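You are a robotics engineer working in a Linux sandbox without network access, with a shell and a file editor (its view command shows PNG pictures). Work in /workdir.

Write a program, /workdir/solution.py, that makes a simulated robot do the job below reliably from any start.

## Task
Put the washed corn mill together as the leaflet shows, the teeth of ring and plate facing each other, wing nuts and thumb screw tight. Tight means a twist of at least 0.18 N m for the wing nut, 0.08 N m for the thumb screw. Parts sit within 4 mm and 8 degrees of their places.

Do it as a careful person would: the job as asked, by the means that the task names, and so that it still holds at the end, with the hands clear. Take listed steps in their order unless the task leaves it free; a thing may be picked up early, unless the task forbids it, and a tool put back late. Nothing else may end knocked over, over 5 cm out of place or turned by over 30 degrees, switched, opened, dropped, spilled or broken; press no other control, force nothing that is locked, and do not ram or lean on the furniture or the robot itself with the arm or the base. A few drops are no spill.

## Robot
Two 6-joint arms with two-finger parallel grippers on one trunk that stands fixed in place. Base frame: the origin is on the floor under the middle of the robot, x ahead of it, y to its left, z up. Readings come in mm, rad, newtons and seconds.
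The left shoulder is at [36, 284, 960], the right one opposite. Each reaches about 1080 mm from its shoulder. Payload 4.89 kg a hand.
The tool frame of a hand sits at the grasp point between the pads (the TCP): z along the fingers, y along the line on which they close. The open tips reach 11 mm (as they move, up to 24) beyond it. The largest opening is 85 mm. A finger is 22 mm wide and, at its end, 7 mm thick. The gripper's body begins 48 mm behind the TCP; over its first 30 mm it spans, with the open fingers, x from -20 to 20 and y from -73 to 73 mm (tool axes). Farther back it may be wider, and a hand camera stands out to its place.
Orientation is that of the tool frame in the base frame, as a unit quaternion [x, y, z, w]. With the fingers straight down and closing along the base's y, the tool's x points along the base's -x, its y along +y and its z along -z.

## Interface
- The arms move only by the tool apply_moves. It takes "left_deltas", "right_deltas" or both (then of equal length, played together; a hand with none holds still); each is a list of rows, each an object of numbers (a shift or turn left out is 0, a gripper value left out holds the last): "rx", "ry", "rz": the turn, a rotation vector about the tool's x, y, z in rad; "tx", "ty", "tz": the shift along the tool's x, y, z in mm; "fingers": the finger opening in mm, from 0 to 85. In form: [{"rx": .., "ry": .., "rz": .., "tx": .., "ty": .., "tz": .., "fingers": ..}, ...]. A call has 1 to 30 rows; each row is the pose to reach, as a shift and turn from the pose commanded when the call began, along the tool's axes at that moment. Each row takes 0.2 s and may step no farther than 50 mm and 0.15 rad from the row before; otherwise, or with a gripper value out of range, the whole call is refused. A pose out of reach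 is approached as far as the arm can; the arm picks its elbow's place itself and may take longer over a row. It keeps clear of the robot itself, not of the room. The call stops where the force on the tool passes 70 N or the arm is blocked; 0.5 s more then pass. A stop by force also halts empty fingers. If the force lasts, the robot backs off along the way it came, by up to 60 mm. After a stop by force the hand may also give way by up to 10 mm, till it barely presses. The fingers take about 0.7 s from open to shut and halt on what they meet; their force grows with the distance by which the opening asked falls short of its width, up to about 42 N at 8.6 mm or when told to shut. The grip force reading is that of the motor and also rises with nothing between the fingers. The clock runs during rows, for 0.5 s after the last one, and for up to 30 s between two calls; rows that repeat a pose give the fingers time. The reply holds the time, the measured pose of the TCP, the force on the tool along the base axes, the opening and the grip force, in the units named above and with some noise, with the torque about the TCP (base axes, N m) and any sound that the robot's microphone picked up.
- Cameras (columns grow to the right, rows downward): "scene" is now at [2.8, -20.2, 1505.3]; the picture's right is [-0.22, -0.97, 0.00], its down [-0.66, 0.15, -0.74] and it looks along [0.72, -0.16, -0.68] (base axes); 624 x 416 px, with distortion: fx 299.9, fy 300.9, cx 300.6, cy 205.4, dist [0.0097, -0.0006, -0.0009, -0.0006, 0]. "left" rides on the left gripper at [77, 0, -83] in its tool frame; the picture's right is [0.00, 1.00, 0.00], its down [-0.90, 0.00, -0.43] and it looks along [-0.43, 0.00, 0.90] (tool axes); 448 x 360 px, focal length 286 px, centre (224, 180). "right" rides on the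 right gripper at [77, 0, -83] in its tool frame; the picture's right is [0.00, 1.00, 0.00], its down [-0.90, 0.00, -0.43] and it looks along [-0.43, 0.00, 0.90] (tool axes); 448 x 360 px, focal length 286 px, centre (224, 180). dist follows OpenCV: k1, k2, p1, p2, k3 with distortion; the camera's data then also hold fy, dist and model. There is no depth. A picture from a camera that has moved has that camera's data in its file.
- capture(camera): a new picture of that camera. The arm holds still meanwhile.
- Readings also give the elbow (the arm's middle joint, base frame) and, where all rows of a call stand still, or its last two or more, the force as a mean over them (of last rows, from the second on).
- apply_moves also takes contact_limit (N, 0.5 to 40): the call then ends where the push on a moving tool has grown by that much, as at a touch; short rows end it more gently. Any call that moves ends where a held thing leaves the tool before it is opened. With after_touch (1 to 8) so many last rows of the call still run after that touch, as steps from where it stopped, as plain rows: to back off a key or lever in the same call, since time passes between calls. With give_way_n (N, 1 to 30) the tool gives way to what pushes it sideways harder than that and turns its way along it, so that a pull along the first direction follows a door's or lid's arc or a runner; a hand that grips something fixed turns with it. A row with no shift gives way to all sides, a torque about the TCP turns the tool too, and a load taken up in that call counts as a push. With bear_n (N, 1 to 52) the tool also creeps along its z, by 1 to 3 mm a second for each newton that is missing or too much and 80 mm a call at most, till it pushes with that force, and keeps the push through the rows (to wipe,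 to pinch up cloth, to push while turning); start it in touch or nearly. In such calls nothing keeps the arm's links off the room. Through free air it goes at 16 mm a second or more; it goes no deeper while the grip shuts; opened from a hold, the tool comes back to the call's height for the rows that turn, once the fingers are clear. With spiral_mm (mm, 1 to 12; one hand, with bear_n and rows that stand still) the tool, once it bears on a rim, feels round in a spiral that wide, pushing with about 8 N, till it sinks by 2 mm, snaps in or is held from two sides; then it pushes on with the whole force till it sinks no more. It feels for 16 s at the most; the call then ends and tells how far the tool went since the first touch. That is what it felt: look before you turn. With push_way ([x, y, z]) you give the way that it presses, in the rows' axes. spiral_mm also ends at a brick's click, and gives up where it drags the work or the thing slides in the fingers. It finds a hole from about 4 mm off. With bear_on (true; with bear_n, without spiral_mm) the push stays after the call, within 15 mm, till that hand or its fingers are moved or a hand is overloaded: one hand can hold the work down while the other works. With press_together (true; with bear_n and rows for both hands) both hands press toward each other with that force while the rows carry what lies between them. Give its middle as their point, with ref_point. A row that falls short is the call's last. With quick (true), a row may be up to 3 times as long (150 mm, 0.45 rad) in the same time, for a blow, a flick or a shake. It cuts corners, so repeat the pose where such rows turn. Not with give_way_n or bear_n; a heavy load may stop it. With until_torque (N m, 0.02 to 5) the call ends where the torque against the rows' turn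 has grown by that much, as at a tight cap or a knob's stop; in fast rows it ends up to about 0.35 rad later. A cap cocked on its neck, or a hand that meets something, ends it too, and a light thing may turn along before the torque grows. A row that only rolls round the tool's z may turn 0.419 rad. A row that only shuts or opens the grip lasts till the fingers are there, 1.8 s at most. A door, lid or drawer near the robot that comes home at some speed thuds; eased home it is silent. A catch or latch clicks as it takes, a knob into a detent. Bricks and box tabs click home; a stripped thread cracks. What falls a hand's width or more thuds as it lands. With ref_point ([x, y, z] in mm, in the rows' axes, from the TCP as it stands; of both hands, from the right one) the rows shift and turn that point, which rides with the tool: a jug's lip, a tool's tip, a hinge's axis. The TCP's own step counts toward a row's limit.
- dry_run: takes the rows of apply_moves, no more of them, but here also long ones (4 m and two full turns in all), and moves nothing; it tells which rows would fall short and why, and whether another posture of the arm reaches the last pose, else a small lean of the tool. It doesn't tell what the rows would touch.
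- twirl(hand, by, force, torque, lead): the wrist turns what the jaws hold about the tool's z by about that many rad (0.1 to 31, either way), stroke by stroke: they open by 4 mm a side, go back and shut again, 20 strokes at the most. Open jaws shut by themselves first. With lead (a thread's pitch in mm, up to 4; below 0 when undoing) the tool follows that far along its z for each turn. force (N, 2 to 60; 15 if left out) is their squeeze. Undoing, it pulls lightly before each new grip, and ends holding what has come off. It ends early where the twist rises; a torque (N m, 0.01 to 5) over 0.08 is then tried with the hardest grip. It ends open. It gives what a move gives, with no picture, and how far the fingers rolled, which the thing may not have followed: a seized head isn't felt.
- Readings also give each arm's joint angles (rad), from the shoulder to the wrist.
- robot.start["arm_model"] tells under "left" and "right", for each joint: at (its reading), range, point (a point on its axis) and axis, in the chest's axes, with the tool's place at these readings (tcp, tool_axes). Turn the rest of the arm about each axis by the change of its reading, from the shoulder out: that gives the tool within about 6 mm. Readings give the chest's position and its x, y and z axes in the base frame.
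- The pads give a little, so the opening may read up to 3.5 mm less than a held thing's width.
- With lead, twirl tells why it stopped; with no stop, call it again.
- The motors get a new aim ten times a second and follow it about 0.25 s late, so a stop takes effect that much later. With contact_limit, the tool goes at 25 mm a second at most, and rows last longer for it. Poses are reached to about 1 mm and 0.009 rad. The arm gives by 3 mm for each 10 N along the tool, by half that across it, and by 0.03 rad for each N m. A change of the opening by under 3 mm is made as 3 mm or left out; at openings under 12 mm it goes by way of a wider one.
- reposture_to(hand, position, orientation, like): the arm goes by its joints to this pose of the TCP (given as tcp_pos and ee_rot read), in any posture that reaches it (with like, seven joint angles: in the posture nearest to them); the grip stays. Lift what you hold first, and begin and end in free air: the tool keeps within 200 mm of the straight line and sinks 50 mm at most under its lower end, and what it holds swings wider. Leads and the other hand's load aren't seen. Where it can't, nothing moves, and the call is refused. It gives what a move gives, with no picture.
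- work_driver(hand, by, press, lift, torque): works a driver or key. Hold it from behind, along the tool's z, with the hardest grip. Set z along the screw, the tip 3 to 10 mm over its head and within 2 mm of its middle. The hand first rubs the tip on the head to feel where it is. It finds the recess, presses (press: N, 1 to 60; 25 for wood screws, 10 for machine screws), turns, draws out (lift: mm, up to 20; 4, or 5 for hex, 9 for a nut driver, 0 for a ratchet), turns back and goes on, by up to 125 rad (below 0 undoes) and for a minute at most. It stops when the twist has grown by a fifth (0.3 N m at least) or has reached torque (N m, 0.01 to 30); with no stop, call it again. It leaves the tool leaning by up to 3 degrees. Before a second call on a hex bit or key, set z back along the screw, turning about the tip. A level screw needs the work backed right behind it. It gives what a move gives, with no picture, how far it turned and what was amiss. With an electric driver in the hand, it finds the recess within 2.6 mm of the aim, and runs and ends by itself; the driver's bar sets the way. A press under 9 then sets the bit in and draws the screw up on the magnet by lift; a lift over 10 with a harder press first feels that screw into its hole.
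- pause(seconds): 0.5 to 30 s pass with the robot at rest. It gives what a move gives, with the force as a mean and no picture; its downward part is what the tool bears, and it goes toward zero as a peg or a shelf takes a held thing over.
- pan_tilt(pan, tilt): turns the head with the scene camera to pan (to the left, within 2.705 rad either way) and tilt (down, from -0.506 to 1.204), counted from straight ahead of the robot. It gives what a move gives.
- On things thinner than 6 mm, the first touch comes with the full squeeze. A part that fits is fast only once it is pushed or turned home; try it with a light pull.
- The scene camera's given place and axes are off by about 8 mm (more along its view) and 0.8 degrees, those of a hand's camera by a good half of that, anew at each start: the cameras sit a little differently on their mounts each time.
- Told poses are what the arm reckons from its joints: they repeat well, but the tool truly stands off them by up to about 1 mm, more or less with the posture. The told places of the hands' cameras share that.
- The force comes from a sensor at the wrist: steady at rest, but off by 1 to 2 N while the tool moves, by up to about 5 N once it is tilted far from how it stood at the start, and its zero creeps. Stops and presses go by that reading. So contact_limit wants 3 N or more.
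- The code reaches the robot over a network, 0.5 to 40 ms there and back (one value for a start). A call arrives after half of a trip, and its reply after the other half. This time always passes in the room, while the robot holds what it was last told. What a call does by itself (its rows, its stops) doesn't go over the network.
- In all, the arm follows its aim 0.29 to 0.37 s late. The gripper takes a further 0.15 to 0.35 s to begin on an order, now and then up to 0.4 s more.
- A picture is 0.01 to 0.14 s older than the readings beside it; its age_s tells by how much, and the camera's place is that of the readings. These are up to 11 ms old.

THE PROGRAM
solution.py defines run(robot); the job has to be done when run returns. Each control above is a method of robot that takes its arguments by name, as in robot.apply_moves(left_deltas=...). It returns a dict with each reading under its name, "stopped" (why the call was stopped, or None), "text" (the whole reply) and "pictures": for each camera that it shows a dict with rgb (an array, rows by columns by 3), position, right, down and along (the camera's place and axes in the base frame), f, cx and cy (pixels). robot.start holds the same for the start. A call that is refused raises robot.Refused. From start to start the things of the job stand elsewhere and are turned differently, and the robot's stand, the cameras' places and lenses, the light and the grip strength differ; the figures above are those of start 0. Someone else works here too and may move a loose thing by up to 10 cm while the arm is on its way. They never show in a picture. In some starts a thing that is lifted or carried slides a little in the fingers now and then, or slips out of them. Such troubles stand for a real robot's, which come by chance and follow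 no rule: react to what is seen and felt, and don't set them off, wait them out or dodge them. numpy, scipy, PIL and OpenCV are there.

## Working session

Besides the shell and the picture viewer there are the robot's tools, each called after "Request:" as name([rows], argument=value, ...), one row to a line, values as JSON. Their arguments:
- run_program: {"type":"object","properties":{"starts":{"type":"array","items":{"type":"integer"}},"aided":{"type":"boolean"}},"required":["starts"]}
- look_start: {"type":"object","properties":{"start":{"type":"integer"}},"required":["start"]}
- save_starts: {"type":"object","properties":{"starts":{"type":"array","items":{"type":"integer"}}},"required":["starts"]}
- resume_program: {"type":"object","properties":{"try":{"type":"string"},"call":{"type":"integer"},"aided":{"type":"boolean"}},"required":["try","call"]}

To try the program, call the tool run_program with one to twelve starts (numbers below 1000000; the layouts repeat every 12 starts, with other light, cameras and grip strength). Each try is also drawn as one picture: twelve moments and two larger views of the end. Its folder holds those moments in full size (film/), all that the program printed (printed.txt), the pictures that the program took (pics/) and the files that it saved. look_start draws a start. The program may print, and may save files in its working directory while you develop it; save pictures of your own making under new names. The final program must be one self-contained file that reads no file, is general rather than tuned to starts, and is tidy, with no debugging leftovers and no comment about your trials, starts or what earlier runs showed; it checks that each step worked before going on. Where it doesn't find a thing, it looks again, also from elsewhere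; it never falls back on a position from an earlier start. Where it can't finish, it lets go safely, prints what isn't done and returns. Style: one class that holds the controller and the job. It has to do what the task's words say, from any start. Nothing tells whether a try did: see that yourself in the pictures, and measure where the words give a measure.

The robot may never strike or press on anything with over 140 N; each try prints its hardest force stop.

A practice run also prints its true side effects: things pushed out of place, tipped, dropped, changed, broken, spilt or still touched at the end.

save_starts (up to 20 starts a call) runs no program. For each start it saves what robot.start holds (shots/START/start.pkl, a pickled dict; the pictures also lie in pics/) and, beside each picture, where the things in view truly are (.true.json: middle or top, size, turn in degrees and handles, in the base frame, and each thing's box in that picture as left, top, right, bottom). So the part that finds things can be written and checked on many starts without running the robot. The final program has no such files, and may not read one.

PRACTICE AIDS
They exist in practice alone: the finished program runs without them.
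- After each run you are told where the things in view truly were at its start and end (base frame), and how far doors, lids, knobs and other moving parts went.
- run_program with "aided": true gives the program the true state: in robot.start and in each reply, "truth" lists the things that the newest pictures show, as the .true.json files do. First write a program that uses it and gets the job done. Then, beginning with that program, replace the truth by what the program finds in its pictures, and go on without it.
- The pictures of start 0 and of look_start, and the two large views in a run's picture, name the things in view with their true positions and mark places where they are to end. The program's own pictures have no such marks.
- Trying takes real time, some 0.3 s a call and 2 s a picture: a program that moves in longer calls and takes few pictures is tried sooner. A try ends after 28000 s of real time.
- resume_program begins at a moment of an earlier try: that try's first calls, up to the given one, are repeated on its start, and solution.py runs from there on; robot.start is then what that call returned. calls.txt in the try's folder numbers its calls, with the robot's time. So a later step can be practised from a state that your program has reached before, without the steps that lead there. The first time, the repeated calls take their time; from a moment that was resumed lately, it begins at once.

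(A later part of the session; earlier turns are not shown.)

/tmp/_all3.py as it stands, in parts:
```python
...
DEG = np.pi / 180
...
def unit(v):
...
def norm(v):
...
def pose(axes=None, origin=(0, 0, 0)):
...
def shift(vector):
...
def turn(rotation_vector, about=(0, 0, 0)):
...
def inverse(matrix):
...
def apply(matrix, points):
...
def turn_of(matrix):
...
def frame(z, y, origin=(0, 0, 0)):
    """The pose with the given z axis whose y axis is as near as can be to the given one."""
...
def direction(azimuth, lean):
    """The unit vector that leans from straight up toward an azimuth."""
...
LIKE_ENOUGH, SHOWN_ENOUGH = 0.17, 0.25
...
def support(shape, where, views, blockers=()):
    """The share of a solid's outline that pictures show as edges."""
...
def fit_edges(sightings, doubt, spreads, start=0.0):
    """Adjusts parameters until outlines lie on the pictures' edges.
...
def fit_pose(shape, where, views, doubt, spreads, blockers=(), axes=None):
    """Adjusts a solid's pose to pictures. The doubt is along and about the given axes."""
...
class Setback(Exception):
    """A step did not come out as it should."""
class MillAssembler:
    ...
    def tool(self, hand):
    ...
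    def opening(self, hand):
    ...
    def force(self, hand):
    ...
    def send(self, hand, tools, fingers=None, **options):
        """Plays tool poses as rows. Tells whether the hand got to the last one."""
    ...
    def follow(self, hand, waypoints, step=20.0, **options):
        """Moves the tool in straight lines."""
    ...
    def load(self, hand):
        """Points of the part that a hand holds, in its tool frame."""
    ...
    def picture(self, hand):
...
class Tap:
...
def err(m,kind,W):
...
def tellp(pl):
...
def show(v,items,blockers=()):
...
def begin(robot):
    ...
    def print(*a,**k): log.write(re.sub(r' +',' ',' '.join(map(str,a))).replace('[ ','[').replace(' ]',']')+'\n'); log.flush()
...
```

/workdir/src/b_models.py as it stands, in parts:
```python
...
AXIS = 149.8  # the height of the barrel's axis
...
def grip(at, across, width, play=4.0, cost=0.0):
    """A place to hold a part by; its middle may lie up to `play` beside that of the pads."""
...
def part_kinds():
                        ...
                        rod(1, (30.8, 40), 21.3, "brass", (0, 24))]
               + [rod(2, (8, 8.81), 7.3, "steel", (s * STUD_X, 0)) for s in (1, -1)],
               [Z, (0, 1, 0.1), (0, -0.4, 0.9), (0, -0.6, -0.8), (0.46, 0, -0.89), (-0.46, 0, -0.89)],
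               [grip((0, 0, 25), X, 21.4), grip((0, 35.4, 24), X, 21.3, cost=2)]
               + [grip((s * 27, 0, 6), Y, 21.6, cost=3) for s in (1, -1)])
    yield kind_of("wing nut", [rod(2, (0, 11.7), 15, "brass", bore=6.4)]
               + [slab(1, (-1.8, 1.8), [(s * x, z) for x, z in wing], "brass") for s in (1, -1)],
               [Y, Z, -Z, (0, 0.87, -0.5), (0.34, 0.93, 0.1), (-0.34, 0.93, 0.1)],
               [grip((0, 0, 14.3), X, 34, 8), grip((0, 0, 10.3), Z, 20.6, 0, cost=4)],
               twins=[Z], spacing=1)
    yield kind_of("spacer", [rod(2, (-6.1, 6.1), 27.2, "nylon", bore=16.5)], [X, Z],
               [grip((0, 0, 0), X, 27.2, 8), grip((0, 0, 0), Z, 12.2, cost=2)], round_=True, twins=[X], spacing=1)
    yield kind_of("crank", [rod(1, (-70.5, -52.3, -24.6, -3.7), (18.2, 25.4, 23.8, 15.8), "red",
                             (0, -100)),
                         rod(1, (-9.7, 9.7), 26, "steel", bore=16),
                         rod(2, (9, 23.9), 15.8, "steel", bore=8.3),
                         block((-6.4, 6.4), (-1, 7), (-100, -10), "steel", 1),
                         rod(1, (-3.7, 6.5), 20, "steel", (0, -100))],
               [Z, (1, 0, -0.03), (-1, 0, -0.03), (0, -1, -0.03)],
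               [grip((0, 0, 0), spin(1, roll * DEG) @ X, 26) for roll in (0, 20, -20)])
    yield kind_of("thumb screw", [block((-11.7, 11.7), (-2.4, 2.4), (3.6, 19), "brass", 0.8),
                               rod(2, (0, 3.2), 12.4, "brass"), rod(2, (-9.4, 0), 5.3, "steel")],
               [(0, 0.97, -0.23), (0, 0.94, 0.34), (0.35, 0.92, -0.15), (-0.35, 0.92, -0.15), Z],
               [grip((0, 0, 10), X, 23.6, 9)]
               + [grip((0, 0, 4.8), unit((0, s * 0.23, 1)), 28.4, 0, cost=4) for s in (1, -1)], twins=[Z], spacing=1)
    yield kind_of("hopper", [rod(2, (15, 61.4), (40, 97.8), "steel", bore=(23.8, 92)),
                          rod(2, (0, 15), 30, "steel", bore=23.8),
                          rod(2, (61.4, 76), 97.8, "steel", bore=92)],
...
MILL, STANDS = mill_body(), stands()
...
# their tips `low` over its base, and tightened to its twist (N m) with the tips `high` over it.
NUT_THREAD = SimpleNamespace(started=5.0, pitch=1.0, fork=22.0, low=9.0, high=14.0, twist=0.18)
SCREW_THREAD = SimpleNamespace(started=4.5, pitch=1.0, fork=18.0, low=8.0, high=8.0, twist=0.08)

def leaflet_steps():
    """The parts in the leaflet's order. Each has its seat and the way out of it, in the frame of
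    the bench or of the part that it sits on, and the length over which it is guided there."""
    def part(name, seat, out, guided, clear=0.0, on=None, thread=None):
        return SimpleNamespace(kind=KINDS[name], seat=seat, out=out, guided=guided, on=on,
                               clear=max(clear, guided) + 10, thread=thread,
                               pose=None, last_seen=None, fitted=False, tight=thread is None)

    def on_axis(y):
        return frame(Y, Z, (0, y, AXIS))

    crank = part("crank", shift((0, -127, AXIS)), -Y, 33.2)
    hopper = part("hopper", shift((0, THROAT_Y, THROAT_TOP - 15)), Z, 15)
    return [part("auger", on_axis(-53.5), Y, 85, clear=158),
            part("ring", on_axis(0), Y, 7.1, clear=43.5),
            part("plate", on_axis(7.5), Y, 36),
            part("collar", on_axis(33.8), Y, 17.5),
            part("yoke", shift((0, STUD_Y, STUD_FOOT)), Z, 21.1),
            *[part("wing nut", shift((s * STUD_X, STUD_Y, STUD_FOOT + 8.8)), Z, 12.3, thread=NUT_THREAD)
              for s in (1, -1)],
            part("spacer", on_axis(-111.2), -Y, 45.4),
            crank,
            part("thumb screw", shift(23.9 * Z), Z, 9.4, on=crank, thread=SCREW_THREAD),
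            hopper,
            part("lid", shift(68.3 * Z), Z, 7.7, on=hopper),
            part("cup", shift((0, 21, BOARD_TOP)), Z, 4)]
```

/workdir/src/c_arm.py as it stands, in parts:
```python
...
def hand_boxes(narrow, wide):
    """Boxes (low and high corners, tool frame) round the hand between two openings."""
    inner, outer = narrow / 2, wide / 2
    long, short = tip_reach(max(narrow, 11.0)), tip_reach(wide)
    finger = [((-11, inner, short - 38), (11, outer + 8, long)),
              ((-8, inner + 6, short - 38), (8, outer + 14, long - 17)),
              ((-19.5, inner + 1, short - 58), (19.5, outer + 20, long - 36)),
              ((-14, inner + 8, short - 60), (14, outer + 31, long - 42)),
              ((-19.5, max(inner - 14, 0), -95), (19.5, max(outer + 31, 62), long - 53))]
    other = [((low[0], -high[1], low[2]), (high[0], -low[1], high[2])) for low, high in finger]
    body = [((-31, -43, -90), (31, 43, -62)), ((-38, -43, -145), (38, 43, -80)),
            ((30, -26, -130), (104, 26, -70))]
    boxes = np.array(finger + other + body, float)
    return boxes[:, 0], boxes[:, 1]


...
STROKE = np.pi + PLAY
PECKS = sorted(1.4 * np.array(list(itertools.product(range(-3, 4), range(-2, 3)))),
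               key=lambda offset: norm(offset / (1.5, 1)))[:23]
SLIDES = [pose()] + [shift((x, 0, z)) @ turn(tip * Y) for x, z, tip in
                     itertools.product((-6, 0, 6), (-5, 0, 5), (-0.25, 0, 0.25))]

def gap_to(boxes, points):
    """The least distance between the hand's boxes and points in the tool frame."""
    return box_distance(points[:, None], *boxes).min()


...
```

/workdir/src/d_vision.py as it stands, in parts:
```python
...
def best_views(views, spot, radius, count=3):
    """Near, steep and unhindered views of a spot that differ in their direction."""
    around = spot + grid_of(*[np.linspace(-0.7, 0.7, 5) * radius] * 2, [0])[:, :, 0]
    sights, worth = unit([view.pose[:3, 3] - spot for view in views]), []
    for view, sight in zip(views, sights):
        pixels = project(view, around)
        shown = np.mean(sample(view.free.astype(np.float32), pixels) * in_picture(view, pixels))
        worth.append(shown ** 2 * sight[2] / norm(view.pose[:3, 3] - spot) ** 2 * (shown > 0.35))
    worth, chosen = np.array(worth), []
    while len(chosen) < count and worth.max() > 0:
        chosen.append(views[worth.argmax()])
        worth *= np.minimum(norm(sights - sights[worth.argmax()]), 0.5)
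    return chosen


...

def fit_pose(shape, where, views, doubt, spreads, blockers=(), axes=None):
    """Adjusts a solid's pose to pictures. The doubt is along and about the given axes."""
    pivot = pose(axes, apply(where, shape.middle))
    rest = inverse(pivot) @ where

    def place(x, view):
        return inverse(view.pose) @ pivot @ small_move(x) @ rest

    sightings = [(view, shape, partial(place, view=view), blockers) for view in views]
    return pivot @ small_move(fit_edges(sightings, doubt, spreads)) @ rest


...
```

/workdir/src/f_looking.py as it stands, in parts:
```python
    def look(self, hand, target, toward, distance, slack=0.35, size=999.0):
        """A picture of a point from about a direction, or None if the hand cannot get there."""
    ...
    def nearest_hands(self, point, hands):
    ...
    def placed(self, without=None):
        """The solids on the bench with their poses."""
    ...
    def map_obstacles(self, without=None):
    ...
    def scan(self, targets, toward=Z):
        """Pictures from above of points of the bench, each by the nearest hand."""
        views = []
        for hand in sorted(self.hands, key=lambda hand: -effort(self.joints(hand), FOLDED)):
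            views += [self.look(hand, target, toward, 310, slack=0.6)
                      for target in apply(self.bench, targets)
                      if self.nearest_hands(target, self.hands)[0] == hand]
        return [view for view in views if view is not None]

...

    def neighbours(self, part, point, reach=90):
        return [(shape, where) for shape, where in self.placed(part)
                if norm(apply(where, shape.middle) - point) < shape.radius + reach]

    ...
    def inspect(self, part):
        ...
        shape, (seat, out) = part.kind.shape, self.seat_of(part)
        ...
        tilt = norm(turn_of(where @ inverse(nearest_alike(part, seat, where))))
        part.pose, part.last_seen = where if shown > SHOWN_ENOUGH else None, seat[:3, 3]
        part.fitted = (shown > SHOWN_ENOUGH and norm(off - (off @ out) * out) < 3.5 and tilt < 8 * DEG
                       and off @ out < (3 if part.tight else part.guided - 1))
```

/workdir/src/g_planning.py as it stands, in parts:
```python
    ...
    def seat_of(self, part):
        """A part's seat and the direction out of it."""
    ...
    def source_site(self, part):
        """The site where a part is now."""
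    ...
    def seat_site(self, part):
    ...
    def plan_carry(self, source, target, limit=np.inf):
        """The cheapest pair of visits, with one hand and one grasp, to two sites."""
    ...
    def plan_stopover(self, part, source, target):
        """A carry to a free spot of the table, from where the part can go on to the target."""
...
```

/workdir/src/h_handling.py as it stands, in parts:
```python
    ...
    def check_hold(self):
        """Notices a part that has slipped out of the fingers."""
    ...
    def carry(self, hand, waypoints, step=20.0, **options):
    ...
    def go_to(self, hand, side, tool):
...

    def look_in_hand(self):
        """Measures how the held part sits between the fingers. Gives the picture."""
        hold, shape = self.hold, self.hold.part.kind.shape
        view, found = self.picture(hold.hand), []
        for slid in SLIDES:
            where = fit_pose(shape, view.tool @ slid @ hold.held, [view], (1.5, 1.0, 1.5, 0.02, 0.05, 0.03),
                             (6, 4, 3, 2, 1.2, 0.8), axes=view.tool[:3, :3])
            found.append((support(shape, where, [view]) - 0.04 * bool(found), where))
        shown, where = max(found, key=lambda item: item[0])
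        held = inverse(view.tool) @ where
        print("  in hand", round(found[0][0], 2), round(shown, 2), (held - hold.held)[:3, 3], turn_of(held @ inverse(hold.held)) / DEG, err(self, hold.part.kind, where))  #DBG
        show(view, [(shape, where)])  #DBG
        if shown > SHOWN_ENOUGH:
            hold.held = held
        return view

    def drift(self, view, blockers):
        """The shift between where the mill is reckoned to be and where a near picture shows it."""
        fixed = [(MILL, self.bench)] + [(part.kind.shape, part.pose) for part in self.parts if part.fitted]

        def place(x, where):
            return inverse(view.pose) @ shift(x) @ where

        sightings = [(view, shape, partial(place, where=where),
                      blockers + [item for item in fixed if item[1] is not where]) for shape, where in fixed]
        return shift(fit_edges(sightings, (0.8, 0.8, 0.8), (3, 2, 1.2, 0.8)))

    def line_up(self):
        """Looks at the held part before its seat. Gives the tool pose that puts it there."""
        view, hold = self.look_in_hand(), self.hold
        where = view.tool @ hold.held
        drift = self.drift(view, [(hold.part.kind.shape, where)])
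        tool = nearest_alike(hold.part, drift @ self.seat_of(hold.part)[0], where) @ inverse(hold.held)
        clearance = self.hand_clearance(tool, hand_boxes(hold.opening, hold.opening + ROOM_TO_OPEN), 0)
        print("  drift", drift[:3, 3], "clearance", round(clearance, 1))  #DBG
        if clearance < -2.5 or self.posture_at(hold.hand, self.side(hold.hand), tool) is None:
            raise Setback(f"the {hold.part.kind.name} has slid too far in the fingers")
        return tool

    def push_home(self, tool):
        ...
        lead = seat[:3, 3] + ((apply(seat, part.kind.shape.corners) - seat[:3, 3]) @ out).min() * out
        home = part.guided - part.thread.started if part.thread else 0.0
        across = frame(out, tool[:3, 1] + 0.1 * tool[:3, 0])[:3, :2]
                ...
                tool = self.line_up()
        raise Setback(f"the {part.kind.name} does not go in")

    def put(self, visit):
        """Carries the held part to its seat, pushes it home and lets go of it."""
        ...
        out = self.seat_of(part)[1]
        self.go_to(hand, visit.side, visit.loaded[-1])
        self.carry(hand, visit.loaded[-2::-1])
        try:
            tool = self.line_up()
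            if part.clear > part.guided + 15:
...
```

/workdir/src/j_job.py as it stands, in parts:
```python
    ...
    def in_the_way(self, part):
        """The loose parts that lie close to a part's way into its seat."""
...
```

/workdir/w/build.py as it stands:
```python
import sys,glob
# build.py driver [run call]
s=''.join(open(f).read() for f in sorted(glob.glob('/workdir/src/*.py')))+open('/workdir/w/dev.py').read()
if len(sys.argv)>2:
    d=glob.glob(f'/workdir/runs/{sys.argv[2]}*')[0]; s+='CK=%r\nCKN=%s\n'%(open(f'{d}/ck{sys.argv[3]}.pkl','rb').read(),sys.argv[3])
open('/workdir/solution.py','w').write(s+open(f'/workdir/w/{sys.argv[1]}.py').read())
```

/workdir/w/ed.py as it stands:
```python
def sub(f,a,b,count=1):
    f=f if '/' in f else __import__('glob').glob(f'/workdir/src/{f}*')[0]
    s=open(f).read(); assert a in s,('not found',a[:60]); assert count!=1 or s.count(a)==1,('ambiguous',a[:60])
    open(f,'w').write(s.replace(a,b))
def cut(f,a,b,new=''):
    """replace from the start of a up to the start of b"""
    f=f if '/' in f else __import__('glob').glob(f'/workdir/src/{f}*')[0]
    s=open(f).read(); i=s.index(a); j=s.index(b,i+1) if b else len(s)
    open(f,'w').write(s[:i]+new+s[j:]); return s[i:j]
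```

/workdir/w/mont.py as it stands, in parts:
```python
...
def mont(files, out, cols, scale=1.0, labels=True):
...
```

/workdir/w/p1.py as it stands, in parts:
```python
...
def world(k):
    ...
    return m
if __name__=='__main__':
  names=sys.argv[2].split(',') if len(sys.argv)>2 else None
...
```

View /workdir/w/a.png

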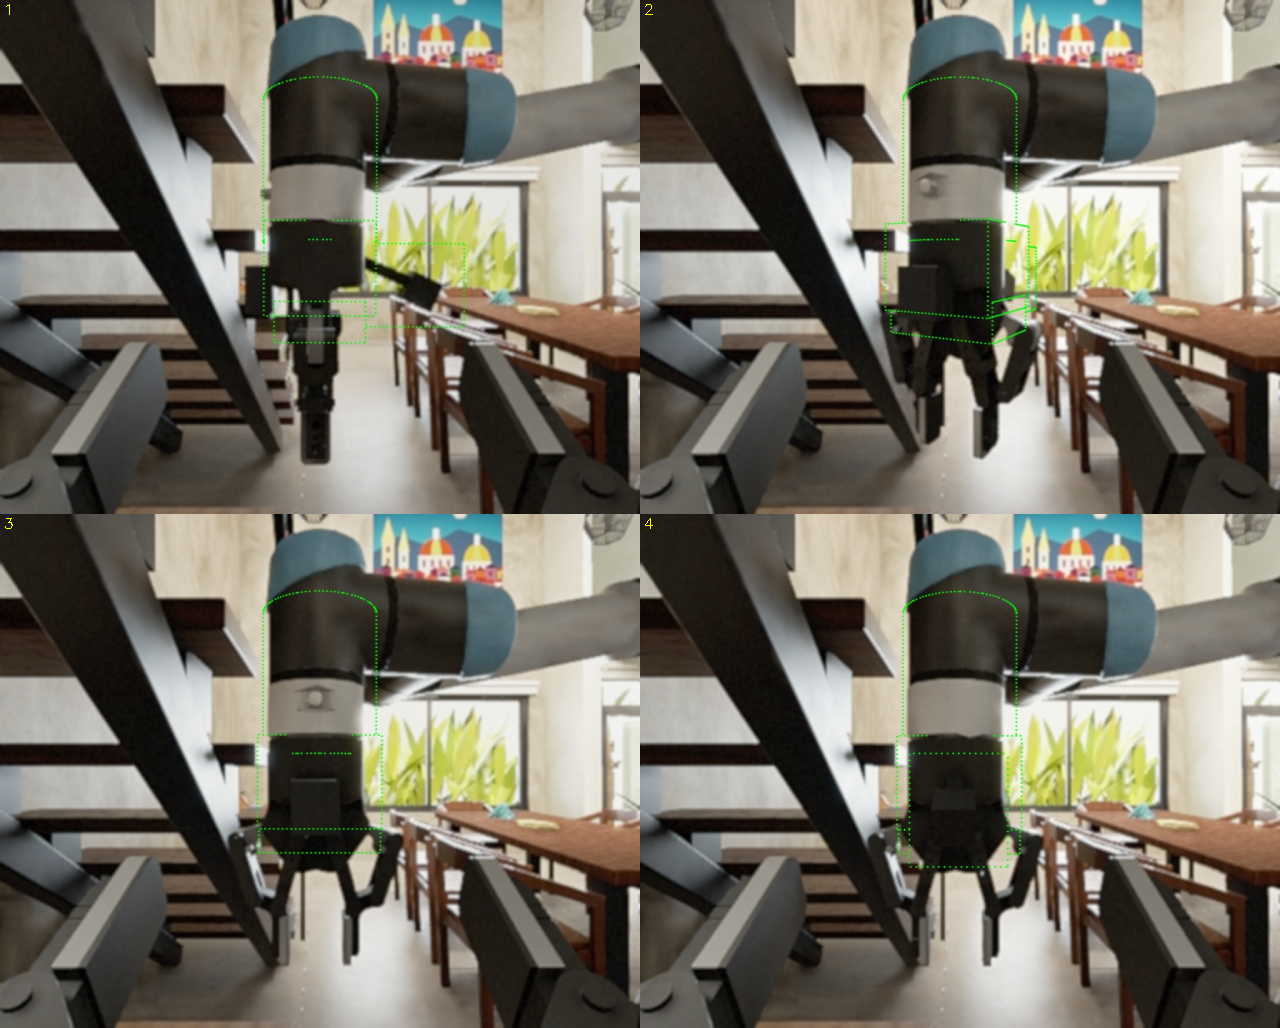

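```bash
cd /workdir && cat > /tmp/e2.py <<'EOF'
import sys; sys.path.insert(0,'/workdir/w')
from ed import *
cut('c_','    body = [((-31','    boxes = np.array(finger','''    body = [((-25, -43, -92), (25, 43, -62)), ((-29, -43, -145), (29, 43, -86)),
            ((-39, -30, -145), (39, 30, -86)), ((-53, -18, -121), (-30, 18, -78)),
            ((30, -20, -127), (101, 20, -74))]
''')
sub('b_','''grip((0, 0, 10.3), Z, 20.6, 0, cost=4)],''','''grip((0, 0, 10.3), Z, 20.6, 0, cost=4)]
               + [grip((s * 4.4, 0, 9.9), unit((s * 1.2, 0, 1)), 31, cost=5) for s in (1, -1)],''')
EOF
python /tmp/e2.py; cat > w/t8.py <<'EOF'

def run(robot):
    m=begin(robot); h='right'; m.aim[h]=m.tool(h); T=m.tool(h)
    f0=m.force(h)
    def rep(z):
        print(z,(m.tool(h)-T)[:3,3],m.force(h)-f0,m.opening(h))
    for z in list(range(-1,-12,-1))+list(range(-10,-2)):
        g=shift(z*Z)@T; m.send(h,[g]*3); rep(z)
EOF
cp runs/022_start6/ck477.pkl runs/022_start6/ck494.pkl; python w/build.py t8 022_start6 494 && python -c "import solution"
```

```text
(no output)
```

Request:
resume_program(try="022_start6", call=494, aided=true)

```text
start 6: the program ran to its end; ended at 1195 s after 19 calls; force stops 0; side effects: cm screw is still touched; picture: runs/025_start6/film.png
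truly, at the start (base frame, mm): feed auger middle [828.0, 288.0, 756.0], turned 178.0 degrees; grinding ring middle [673.0, -9.0, 777.0], turned -90.0 degrees; grinding plate middle [881.0, 90.0, 749.0], turned -90.0 degrees; brass collar middle [751.0, 90.0, 751.0], turned 23.0 degrees; yoke middle [846.0, 174.0, 758.0], turned 84.0 degrees; nylon spacer middle [863.0, -343.0, 753.0], turned -106.0 degrees; crank middle [925.0, -359.0, 830.0], turned -90.0 degrees; hopper middle [753.0, -394.0, 778.0], turned -2.0 degrees; wooden hopper lid middle [925.0, -211.0, 757.0], turned 25.0 degrees; small enamel cup middle [780.0, 13.0, 757.0], turned -81.0 degrees; wing nut middle [981.0, -355.0, 747.0], turned 63.0 degrees; thumb screw middle [772.0, -253.0, 746.0], turned -61.0 degrees
truly, at the end (base frame, mm): feed auger middle [880.0, -80.0, 889.0], turned -90.0 degrees; grinding ring middle [880.0, -27.0, 889.0], turned -90.0 degrees; grinding plate middle [880.0, -13.0, 888.0], turned -90.0 degrees; brass collar middle [880.0, 4.0, 888.0], turned -90.0 degrees; yoke middle [879.0, 41.0, 884.0], turned -90.0 degrees; nylon spacer middle [880.0, -142.0, 889.0], turned 90.0 degrees; crank middle [879.0, -187.0, 845.0], turned -90.0 degrees; hopper middle [753.0, -394.0, 778.0], turned -2.0 degrees; wooden hopper lid middle [779.0, 180.0, 757.0], turned -65.0 degrees; small enamel cup middle [780.0, 13.0, 757.0], turned -81.0 degrees; wing nut middle [828.0, 28.0, 886.0], turned 101.0 degrees; thumb screw middle [881.0, -158.0, 929.0], turned 105.0 degrees; leaflet middle [1212.0, -247.0, 873.0], turned -88.0 degrees
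```

```bash
cd /workdir; cat $(ls -d runs/* | tail -1)/log.txt | cut -c1-220 | head -60
```

```text
-1 [0.1 0.2 -1.2] [0. 0.4 0.7] 24.1
-2 [0. 0.3 -2.1] [0.3 0.5 0.1] 24.1
-3 [-0.2 0.2 -3.3] [-0.2 -0.1 -0.1] 24.1
-4 [-0.2 0.2 -3.3] [0. -0.1 -0.1] 24.1
-5 [-0.1 0. -4.2] [0.1 0.3 2.4] 24.1
-6 [0.6 0. -6.6] [0.2 -0.2 -0.9] 24.1
-7 [0.6 0.4 -6.7] [-0.1 -2.4 -0.3] 24.1
-8 [0.5 0.2 -7.1] [0. -0.3 2.4] 24.1
-9 [0.6 0.5 -7.1] [0.4 -1.5 4.3] 24.1
-10 [0.6 0.3 -7.4] [0.3 -0.5 6.1] 24.1
-11 [0.6 0.3 -7.4] [0.3 -0.3 5.8] 24.1
-10 [0.6 0.3 -7.4] [0. -0.8 5.4] 24.1
-9 [0.6 0.3 -7.3] [0.6 -0.1 4.8] 24.1
-8 [0.6 0.3 -7.1] [0.9 -0.1 3.6] 24.1
-7 [0.7 0.2 -7.] [0.8 0.3 1.3] 24.1
-6 [0.8 0.2 -6.6] [-0.1 -0.1 -0.9] 24.1
-5 [0.8 0.1 -6.] [-0.2 -0.1 -1.9] 24.1
-4 [0.5 0.2 -4.] [-0.3 -0.1 0.7] 24.1
-3 [0.8 0. -3.1] [-0.3 0.1 0.1] 24.1
```

```bash
cd /workdir && python w/sv.py 022 31-34,39-41,48-60 200 5
```

```text
(no output)
```

View /workdir/w/a.png

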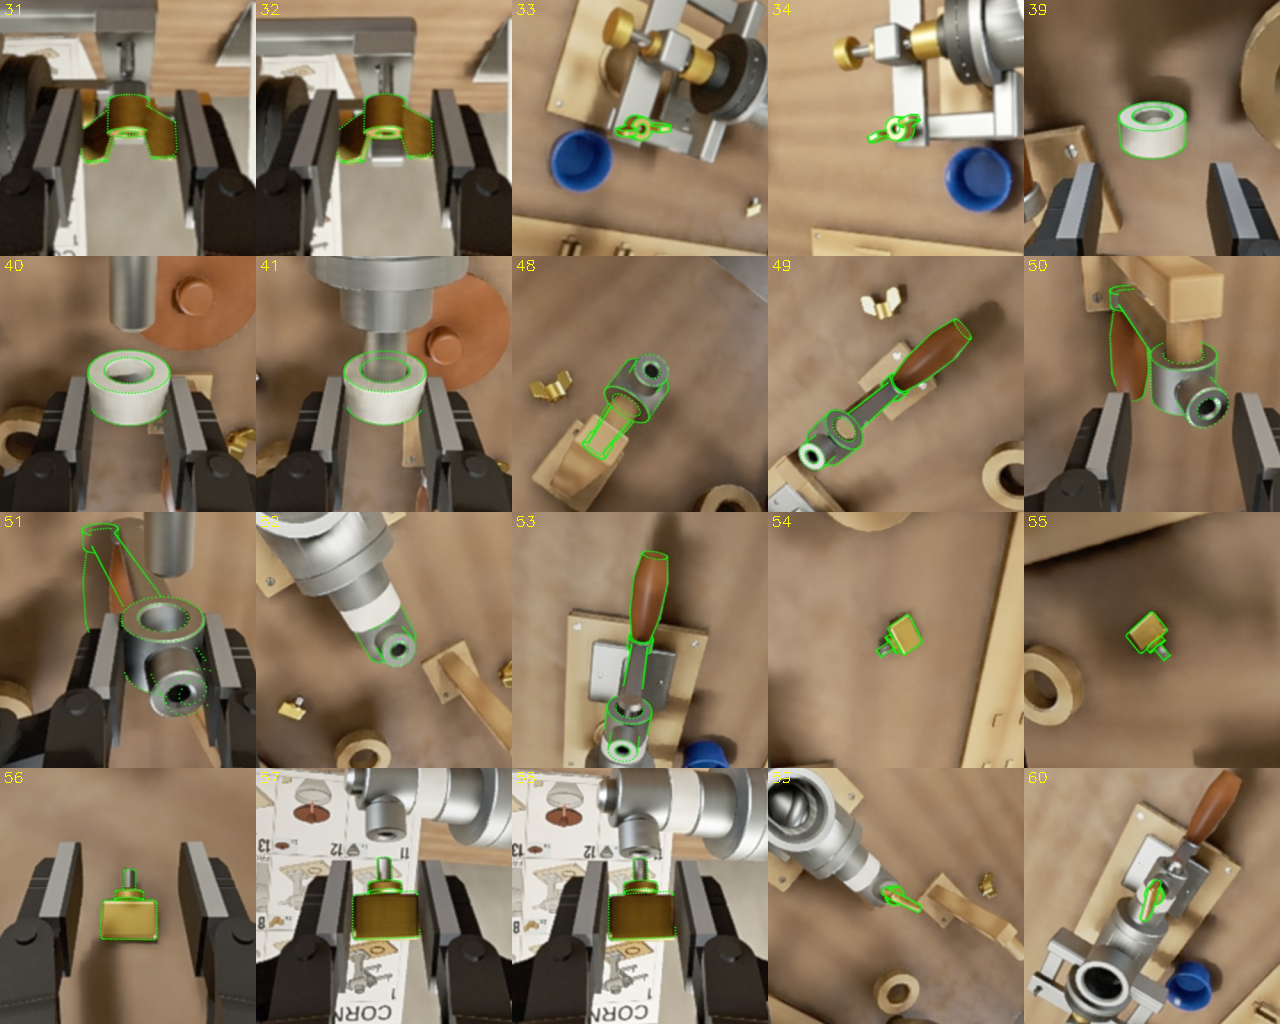

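```bash
cd /workdir && cat > /tmp/e2.py <<'EOF'
import sys; sys.path.insert(0,'/workdir/w')
from ed import *
sub('b_','for roll in (0, 20, -20)]','for roll in (0, 11, -11)]')
sub('b_','started=5.0','started=5.3'); sub('b_','started=4.5','started=2.7')
sub('b_','''    def on_axis(y):
        return frame(Y, Z, (0, y, AXIS))
''','''    def on_axis(y, sag=0.3):
        return frame(Y, Z, (0, y, AXIS - sag))
''')
sub('b_','on_axis(7.5)','on_axis(7.5, 0.9)'); sub('b_','on_axis(33.8)','on_axis(33.8, 0.9)'); sub('b_','shift((0, -127, AXIS))','shift((0, -127, AXIS - 0.3))')
cut('h_','    def look_in_hand(','    def line_up(','''    def look_in_hand(self):
        """Measures how the held part sits between the fingers. Gives the picture.

        One picture tells little about distance and tilt, so these are left as they are unless the
        part has plainly slid."""
        hold, shape = self.hold, self.hold.part.kind.shape
        view = self.picture(hold.hand)
        where = view.tool @ hold.held
        blockers = self.neighbours(hold.part, view.tool[:3, 3])
        sight = frame(view.tool[:3, 3] + 15 * view.tool[:3, 2] - view.pose[:3, 3], view.tool[:3, 1], view.tool[:3, 3])
        kept = fit_pose(shape, where, [view], (1.5, 1.0, 0.08, 0.02, 0.004, 0.02), (6, 4, 3, 2, 1.2, 0.8),
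                        blockers, sight)
        found = [(support(shape, kept, [view], blockers), kept)]
        for slid in SLIDES:
            where = fit_pose(shape, view.tool @ slid @ hold.held, [view], (2, 1.0, 2, 0.03, 0.05, 0.03),
                             (6, 4, 3, 2, 1.2, 0.8), blockers, sight)
            found.append((support(shape, where, [view], blockers) - 0.08, where))
        shown, where = max(found, key=lambda item: item[0])
        held = inverse(view.tool) @ where
        print("  in hand", round(found[0][0], 2), round(max(f[0] for f in found[1:]) + 0.08, 2), (held - hold.held)[:3, 3], turn_of(held @ inverse(hold.held)) / DEG, err(self, hold.part.kind, where))  #DBG
        show(view, [(shape, where)], blockers)  #DBG
        if shown > SHOWN_ENOUGH:
            hold.held = held
        return view

    def drift(self, view, blockers):
        """The shift, across the line of sight, between where the mill is reckoned to be and where
        a near picture shows it."""
        fixed = [(MILL, self.bench)] + [(part.kind.shape, part.pose) for part in self.parts if part.fitted]

        def place(x, where):
            return shift(x) @ inverse(view.pose) @ where

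        sightings = [(view, shape, partial(place, where=where),
                      blockers + [item for item in fixed if item[1] is not where]) for shape, where in fixed]
        return shift(view.pose[:3, :3] @ fit_edges(sightings, (0.6, 0.6, 0.03), (3, 2, 1.2, 0.8)))

''')
sub('d_','''def fit_pose(shape, where, views, doubt, spreads, blockers=(), axes=None):
    """Adjusts a solid's pose to pictures. The doubt is along and about the given axes."""
    pivot = pose(axes, apply(where, shape.middle))
''','''def fit_pose(shape, where, views, doubt, spreads, blockers=(), pivot=None):
    """Adjusts a solid's pose to pictures. The doubt is along and about the pivot's axes."""
    pivot = shift(apply(where, shape.middle)) if pivot is None else pivot
''')
cut('c_','SLIDES = ','\n\ndef gap_to','''SLIDES = [shift((x, 0, z)) @ turn(tip * Y, 15 * Z) for x, z, tip in
          itertools.product((-6, 0, 6), (-5, 0, 5), (-0.25, 0, 0.25))]
''')
sub('d_','''    sights, worth = unit([view.pose[:3, 3] - spot for view in views]), []''','''    if not views:
        return []
    sights, worth = unit([view.pose[:3, 3] - spot for view in views]), []''')
cut('h_','        home = part.guided - part','        raise Setback(f"the {part.kind.name} does not go in")','''        home = part.guided - part.thread.started / 2 if part.thread else 1.8
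        across = frame(out, tool[:3, 1] + 0.1 * tool[:3, 0])[:3, :2]
        gap = part.guided + 1
        for number, offset in enumerate(PECKS):
            goal = shift(across @ offset) @ tool
            self.follow(hand, [shift((gap + 3) * out) @ goal], contact_limit=12)
            skew = (self.tool(hand) - goal)[:3, :3] @ apply(inverse(tool), lead)
            goal = shift((skew @ out) * out - skew) @ goal
            self.follow(hand, [shift(depth * out) @ goal for depth in (gap + 2, home - 5)],
                        step=1.0 if part.thread else 2.5, contact_limit=4 if part.thread else min(6 + 3 * number, 12))
            gap = (self.tool(hand) - goal)[:3, 3] @ out
            print("  pushed", offset, "gap", round(gap, 1), "skew", round(norm(skew), 1), (self.tool(hand) - goal)[:3, 3] - gap * out, self.force(hand))  #DBG
            self.check_hold()
            if gap < home:
                return
            self.follow(hand, [shift(3 * out) @ self.aim[hand]])
            if number % 8 == 0:
                tool = self.line_up()
''')
sub('c_','''PECKS = sorted(1.4 * np.array(list(itertools.product(range(-3, 4), range(-2, 3)))),
               key=lambda offset: norm(offset / (1.5, 1)))[:23]''','''PECKS = [np.zeros(2)] + sorted(1.2 * np.array(list(itertools.product(range(-4, 5), range(-2, 3)))),
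                               key=lambda offset: norm(offset / (1.6, 1)))[:25]''')
sub('h_','''        self.go_to(hand, visit.side, visit.loaded[-1])
        self.carry(hand, visit.loaded[-2::-1])
        try:''','''        self.go_to(hand, visit.side, visit.loaded[-1])
        self.look_in_hand()
        self.carry(hand, visit.loaded[-2::-1])
        try:''')
cut('f_','        views = []\n        for toward in (direction','    def neighbours','''        views, lean = [], 0.7 if kind.teeth else 0.5
        for round_, lean in [(0, lean), (180, lean)] + [(round_, 1.05) for round_ in (90, 0, 45, 180, 270)]:
            toward = direction(azimuth + round_ * DEG, lean)
            for hand in self.nearest_hands(middle, self.hands):
                view = self.look(hand, middle, toward, 235, slack=1.2, size=kind.shape.radius)
                if view is not None:
                    views.append(view)
                    break
            if len(views) == 2:
                break
        return views

''')
sub('f_','''        part.pose, part.last_seen = where if shown > SHOWN_ENOUGH else None, seat[:3, 3]
        part.fitted = (shown > SHOWN_ENOUGH and''','''        there = shown > 0.66 * support(MILL, self.bench, views, self.placed()[1:])
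        part.pose, part.last_seen = where if there else None, seat[:3, 3]
        part.fitted = (there and''')
EOF
python /tmp/e2.py; cat > w/p4.py <<'EOF'
exec(open('/workdir/w/p1.py').read().split("if __name__")[0])
import builtins
names=sys.argv[2].split(',') if len(sys.argv)>2 and sys.argv[2]!='all' else None
V=len(sys.argv)>3
def print(*a,**k):
    if V: builtins.print(*a,**k)
for k in map(int,sys.argv[1].split(',')):
    m=world(k)
    for i,p in enumerate(m.parts):
        if names is None or p.kind.name[:4] in names:
            t=time.time(); o=[]
            for q in m.in_the_way(p):
                m.map_obstacles(q); pl=m.plan_stopover(q,m.source_site(q),None); o.append('aside %s %s'%(q.kind.name,pl and '%.1f'%pl.cost))
                if pl: q.pose=pl.put.pose
            for hop in range(4):
                m.map_obstacles(p); s,g=m.source_site(p),m.seat_site(p); pl=m.plan_carry(s,g)
                if pl: o.append(tellp(pl)); break
                pl=m.plan_stopover(p,s,g); o.append('VIA '+tellp(pl))
                if not pl: break
                p.pose=pl.put.pose; o[-1]+=' up%s'%p.pose[2,:3].round(1)
            if len(o)>1 or pl is None or pl.cost>8 or V: builtins.print(k,i,p.kind.name[:5],' >> '.join(o),'%.0fs'%(time.time()-t),flush=True)
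        p.pose=m.seat_of(p)[0]; p.fitted=True
EOF
export OMP_NUM_THREADS=1; (python w/p4.py 0,2,3,4,5 > /tmp/a.txt 2>&1 &) ; timeout 560 python w/p4.py 6,7,8,9,10,11 > /tmp/b.txt 2>&1; cat /tmp/a.txt /tmp/b.txt
```

```text
0 2 plate VIA l 8.8 w58 ox8 d4.5 | lean48 az118 s1 c3.5 | lean70 az-160 s-1 c2.1 up[ 0. -1.  0.] >> l 2.4 w24 ox8 d11.0 | lean19 az19 s1 c6.0 | lean20 az89 s1 c5.0 5s
0 5 wing  VIA r 8.9 w31 ox-2 d4.5 | lean9 az-16 s1 c3.0 | lean10 az169 s1 c3.1 up[ 0. -1.  0.] >> l 7.3 w34 ox-5 d4.5 | lean60 az130 s1 c1.4 | lean30 az104 s1 c2.2 3s
0 6 wing  VIA r 11.1 w20 ox-0 d2.5 | lean20 az1 s1 c3.3 | lean20 az-140 s1 c2.9 up[-0.  1.  0.] >> l 5.2 w34 ox-8 d7.0 | lean59 az130 s1 c2.9 | lean30 az179 s1 c6.0 3s
0 7 space VIA NONE 7s
0 8 crank aside lid 1.0 >> r 2.1 w26 ox4 d11.0 | lean11 az-174 s1 c5.3 | lean11 az179 s1 c2.7 1s
0 9 thumb VIA r 5.1 w23 ox0 d2.5 | lean0 az34 s1 c3.8 | lean3 az-69 s1 c2.8 up[ 0.  -1.  -0.2] >> r 7.4 w23 ox-9 d4.5 | lean63 az-70 s1 c2.0 | lean40 az179 s1 c5.0 1s
0 12 cup l 8.6 w60 ox0 d7.0 | lean69 az74 s1 c6.0 | lean70 az179 s-1 c1.6 10s
2 5 wing  VIA r 9.4 w31 ox0 d4.5 | lean9 az57 s1 c2.6 | lean10 az150 s1 c2.7 up[0. 1. 0.] >> r 8.6 w34 ox-5 d4.5 | lean59 az-170 s-1 c1.3 | lean29 az149 s1 c1.5 4s
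2 6 wing  VIA r 10.2 w20 ox0 d2.5 | lean20 az81 s1 c2.0 | lean20 az-59 s1 c2.9 up[0. 1. 0.] >> r 5.2 w34 ox-8 d7.0 | lean59 az-150 s1 c2.9 | lean29 az179 s1 c6.0 3s
2 8 crank aside lid 1.0 >> r 2.1 w26 ox-4 d11.0 | lean1 az-96 s1 c4.8 | lean0 az4 s1 c2.7 1s
2 9 thumb VIA r 5.3 w23 ox0 d2.5 | lean1 az-44 s1 c3.4 | lean3 az150 s1 c2.8 up[ 0.  -1.  -0.2] >> r 7.7 w23 ox-9 d4.5 | lean53 az149 s1 c1.5 | lean49 az179 s1 c4.3 1s
2 12 cup r 8.4 w60 ox0 d7.0 | lean69 az103 s1 c6.0 | lean69 az179 s-1 c1.6 9s
3 0 auger VIA NONE 0s
3 5 wing  r 8.2 w34 ox-5 d4.5 | lean62 az137 s1 c1.3 | lean30 az149 s1 c1.5 1s
3 6 wing  VIA r 8.6 w31 ox4 d4.5 | lean2 az37 s1 c2.5 | lean0 az-19 s1 c4.5 up[ 0. -1.  0.] >> l 5.2 w34 ox-8 d7.0 | lean59 az-149 s1 c2.9 | lean29 az179 s1 c6.0 2s
3 8 crank aside lid 1.3 >> r 2.1 w26 ox4 d11.0 | lean11 az-174 s1 c5.6 | lean10 az179 s1 c2.7 1s
3 12 cup l 10.2 w60 ox0 d7.0 | lean70 az148 s-1 c6.0 | lean69 az179 s-1 c1.6 13s
4 6 wing  VIA l 8.1 w31 ox4 d4.5 | lean3 az-7 s1 c3.7 | lean0 az140 s1 c4.5 up[ 0. -1.  0.] >> l 5.2 w34 ox-8 d7.0 | lean59 az10 s1 c2.9 | lean30 az-135 s1 c6.0 5s
4 8 crank aside hopper 0.9 >> aside lid 0.9 >> l 2.1 w26 ox4 d11.0 | lean11 az-130 s1 c5.8 | lean11 az-135 s1 c2.7 1s
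4 12 cup l 8.0 w60 ox0 d7.0 | lean68 az44 s1 c6.0 | lean70 az-135 s-1 c1.6 8s
5 2 plate VIA r 3.4 w24 ox-8 d7.0 | lean30 az151 s1 c5.6 | lean30 az-105 s1 c5.4 up[0. 0. 1.] >> l 4.4 w24 ox-8 d7.0 | lean49 az-105 s1 c6.0 | lean39 az89 s1 c5.0 2s
5 6 wing  VIA l 7.8 w34 ox-5 d2.5 | lean0 az-46 s1 c0.8 | lean0 az49 s1 c6.0 up[0. 1. 0.] >> l 5.2 w34 ox-8 d7.0 | lean59 az-130 s1 c2.9 | lean29 az179 s1 c6.0 2s
5 7 space VIA NONE 20s
5 9 thumb r 9.7 w23 ox-9 d2.5 | lean59 az-62 s1 c1.5 | lean49 az179 s1 c5.0 0s
5 12 cup l 8.1 w60 ox0 d7.0 | lean69 az59 s1 c6.0 | lean69 az179 s-1 c1.6 7s
6 5 wing  VIA NONE 8s
6 6 wing  VIA r 9.3 w31 ox-2 d4.5 | lean8 az0 s1 c3.0 | lean10 az169 s1 c3.1 up[-0.  1.  0.] >> l 5.2 w34 ox-8 d7.0 | lean59 az130 s1 c2.9 | lean29 az-179 s1 c6.0 2s
6 8 crank aside lid 1.1 >> r 2.1 w26 ox4 d11.0 | lean11 az-173 s1 c5.7 | lean10 az-179 s1 c2.7 2s
6 12 cup l 8.6 w60 ox0 d7.0 | lean69 az74 s1 c6.0 | lean69 az-179 s-1 c1.6 12s
7 4 yoke l 9.5 w21 ox-0 d2.5 | lean10 az120 s1 c1.6 | lean10 az179 s1 c2.3 2s
7 5 wing  r 10.6 w34 ox-8 d2.5 | lean60 az62 s1 c1.0 | lean30 az-150 s1 c1.7 1s
7 6 wing  VIA l 5.0 w34 ox8 d4.5 | lean30 az179 s1 c3.4 | lean30 az49 s1 c3.6 up[0. 1. 0.] >> l 5.2 w34 ox-8 d7.0 | lean59 az-130 s1 c2.9 | lean30 az179 s1 c6.0 2s
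7 8 crank aside lid 2.4 >> r 2.1 w26 ox4 d11.0 | lean11 az-172 s1 c5.5 | lean11 az179 s1 c2.7 2s
7 12 cup r 8.8 w60 ox0 d7.0 | lean70 az-105 s-1 c6.0 | lean70 az179 s-1 c1.6 12s
8 2 plate VIA l 10.8 w58 ox-8 d4.5 | lean69 az107 s-1 c0.9 | lean24 az-35 s1 c6.0 up[-0.3  1.   0. ] >> l 2.4 w24 ox-8 d11.0 | lean19 az-180 s1 c6.0 | lean20 az89 s1 c5.0 4s
8 4 yoke VIA NONE 2s
8 5 wing  VIA r 8.3 w31 ox4 d4.5 | lean0 az97 s1 c3.1 | lean0 az40 s1 c4.5 up[ 0. -1.  0.] >> r 7.8 w34 ox-5 d4.5 | lean59 az-90 s1 c1.4 | lean29 az-150 s1 c1.5 3s
8 7 space VIA NONE 17s
8 8 crank aside lid 1.7 >> r 2.1 w26 ox-4 d11.0 | lean11 az-172 s1 c5.6 | lean10 az179 s1 c2.7 1s
8 9 thumb l 8.8 w23 ox-9 d4.5 | lean54 az104 s1 c0.8 | lean49 az179 s1 c4.3 0s
8 12 cup r 8.8 w60 ox0 d7.0 | lean70 az-104 s-1 c6.0 | lean69 az179 s-1 c1.6 11s
9 5 wing  VIA r 7.1 w34 ox8 d2.5 | lean23 az118 s1 c1.9 | lean9 az169 s1 c3.3 up[ 0. -1.  0.] >> VIA l 2.7 w34 ox0 d4.5 | lean0 az106 s1 c4.5 | lean0 az30 s1 c4.5 up[0. 1. 0.] >> l 7.8 w34 ox-5 d4.5 | lean59 az-150 s1 c1.4 | lean30 az149 s1 c1.5 5s
9 6 wing  VIA l 9.3 w31 ox0 d4.5 | lean17 az158 s1 c2.1 | lean9 az69 s1 c2.7 up[ 0. -1.  0.] >> l 5.2 w34 ox-8 d7.0 | lean59 az-149 s1 c2.9 | lean30 az179 s1 c6.0 4s
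9 9 thumb VIA r 5.5 w23 ox0 d2.5 | lean0 az-142 s1 c3.9 | lean3 az-89 s1 c2.7 up[-0.   1.  -0.2] >> r 7.6 w23 ox-9 d4.5 | lean53 az-89 s1 c1.7 | lean50 az179 s1 c4.3 1s
9 12 cup r 8.9 w60 ox0 d7.0 | lean71 az-119 s-1 c6.0 | lean70 az179 s-1 c1.6 9s
10 2 plate VIA r 2.3 w24 ox-0 d4.5 | lean10 az-124 s1 c6.0 | lean10 az-90 s1 c6.0 up[0. 0. 1.] >> l 4.4 w24 ox-8 d7.0 | lean49 az-90 s1 c6.0 | lean40 az90 s1 c5.0 1s
10 5 wing  VIA l 2.7 w34 ox0 d4.5 | lean0 az20 s1 c4.4 | lean0 az30 s1 c4.5 up[0. 1. 0.] >> l 7.8 w34 ox-5 d4.5 | lean59 az-150 s1 c1.4 | lean30 az150 s1 c1.5 3s
10 8 crank aside lid 1.0 >> r 2.7 w26 ox-4 d11.0 | lean14 az140 s1 c5.8 | lean14 az137 s1 c1.7 3s
10 9 thumb VIA r 5.1 w23 ox0 d2.5 | lean0 az4 s1 c3.8 | lean3 az-109 s1 c2.9 up[ 0.  -1.  -0.2] >> r 7.7 w23 ox-9 d4.5 | lean53 az-109 s1 c1.5 | lean49 az-179 s1 c4.3 1s
10 12 cup r 8.8 w60 ox0 d7.0 | lean69 az-164 s-1 c6.0 | lean69 az-179 s-1 c1.6 7s
11 0 auger VIA l 3.1 w14 ox0 d4.5 | lean26 az148 s1 c3.8 | lean20 az-120 s1 c6.0 up[0. 1. 0.] >> l 2.1 w14 ox0 d11.0 | lean0 az104 s1 c4.8 | lean30 az179 s1 c3.0 1s
11 2 plate VIA r 3.8 w24 ox5 d4.5 | lean31 az-165 s1 c6.0 | lean30 az-135 s1 c6.0 up[0. 0. 1.] >> l 4.4 w24 ox-8 d7.0 | lean50 az-150 s1 c6.0 | lean40 az89 s1 c5.0 2s
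11 4 yoke VIA l 1.0 w21 ox0 d11.0 | lean10 az81 s1 c6.0 | lean10 az-130 s1 c6.0 up[0. 0. 1.] >> r 1.1 w21 ox-2 d11.0 | lean10 az-130 s1 c6.0 | lean9 az-90 s1 c6.0 1s
11 5 wing  VIA l 8.4 w20 ox-0 d4.5 | lean10 az-157 s1 c2.4 | lean9 az139 s1 c2.7 up[ 0. -1.  0.] >> l 7.9 w34 ox-5 d4.5 | lean59 az-130 s1 c1.4 | lean29 az149 s1 c1.5 3s
11 6 wing  VIA r 6.9 w20 ox0 d4.5 | lean2 az-20 s1 c3.6 | lean0 az25 s1 c4.5 up[0. 1. 0.] >> r 5.2 w34 ox-8 d7.0 | lean59 az-110 s1 c2.9 | lean29 az179 s1 c6.0 3s
11 8 crank aside lid 1.5 >> r 2.1 w26 ox4 d11.0 | lean11 az-173 s1 c5.5 | lean10 az179 s1 c2.7 1s
11 9 thumb VIA r 5.2 w23 ox0 d2.5 | lean0 az-35 s1 c3.7 | lean3 az-109 s1 c2.7 up[-0.   1.  -0.2] >> r 7.6 w23 ox-9 d4.5 | lean53 az-109 s1 c1.7 | lean49 az179 s1 c4.3 1s
11 12 cup r 8.6 w60 ox-2 d7.0 | lean68 az-87 s1 c6.0 | lean69 az179 s-1 c1.6 9s
```

```bash
cd /workdir && cat > w/p5.py <<'EOF'
exec(open('/workdir/w/p1.py').read().split("if __name__")[0])
def topmap(m,p,R=150,s=1.4):
    c=apply(p.pose,p.kind.shape.middle); N=int(2*R*s); im=np.full((N,N,3),255,np.uint8)
    def px(P): return np.c_[R-(P[:,1]-c[1]),R-(P[:,0]-c[0])]*s
    P=m.cloud.data; fr,lo,hi=m.room
    for f,a,b in list(zip(fr,lo,hi))[2:6]: P=np.vstack([P,apply(inverse(f),a+(b-a)*np.random.rand(8000,3))])
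    P=P[np.argsort(P[:,2])]; col=cv2.applyColorMap(np.clip((P[:,2]-740)*1.3,0,255).astype(np.uint8)[None],cv2.COLORMAP_JET)[0]
    for q,k in zip(px(P).astype(int),col): cv2.circle(im,tuple(q),1,k.tolist(),-1)
    for q in px(apply(p.pose,p.kind.points)).astype(int): cv2.circle(im,tuple(q),1,(255,0,255),-1)
    for g in p.kind.grips[:1]: cv2.circle(im,tuple(px(apply(p.pose,[g.at])).astype(int)[0]),3,(0,0,0),-1)
    return im
if __name__=='__main__':
  ims=[]
  for a in sys.argv[1].split(','):
    k,i=map(int,a.split(':')); m=world(k)
    for p in m.parts[:i]: p.pose=m.seat_of(p)[0]; p.fitted=True
    p=m.parts[i]; m.map_obstacles(p); im=topmap(m,p); cv2.putText(im,a,(3,14),0,.5,(0,0,0)); ims.append(im)
    print(a,apply(inverse(m.bench)@p.pose,p.kind.shape.middle),p.pose[2,:3],p.pose[:3,3])
  mont(ims,'/workdir/w/a.png',3)
EOF
python w/p5.py 0:7,3:0,5:7,6:5,8:4,7:4; python - <<'EOF'
import json,glob
for k in (8,20,1,13):
  S={}
  for f in glob.glob(f'/workdir/shots/{k}/pics/*.true.json'):
    d=json.load(open(f)); d=d if isinstance(d,list) else d.get('things',d)
    for t in d: S[t['name'],tuple(t['centre'])]=t.get('size'),t.get('yaw')
  print(k,[(a,b) for a,b in S.items() if 'spacer' in a[0]])
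EOF
```

```text
0:7 [135.8  -77.62  14.36] [0.98 0.04 0.17] [1016.42 -108.98  754.07]
3:0 [-179.34   74.44   22.87] [ 0.99  0.   -0.15] [700.52 -55.1  763.39]
5:7 [ 102.55 -304.48   13.74] [1.   0.01 0.02] [ 981.61 -335.35  753.85]
6:5 [ 100.54 -324.2     7.55] [-0.02  1.    0.01] [ 971.93 -349.24  747.68]
8:4 [148.19  74.08  18.33] [ 0.   -0.02  1.  ] [1032.99   57.08  740.23]
7:4 [ 52.56 197.55  18.38] [ 0. -0.  1.] [921.22 159.68 740.45]
8 [(('nylon spacer', (681.0, -313.0, 761.0)), ([12.0, 26.0, 27.0], -66.0))]
20 [(('nylon spacer', (680.0, -313.0, 761.0)), ([12.0, 26.0, 27.0], -66.0))]
1 [(('nylon spacer', (746.0, 368.0, 753.0)), ([12.0, 26.0, 27.0], -175.0))]
13 [(('nylon spacer', (747.0, 368.0, 753.0)), ([12.0, 26.0, 27.0], -175.0))]
```

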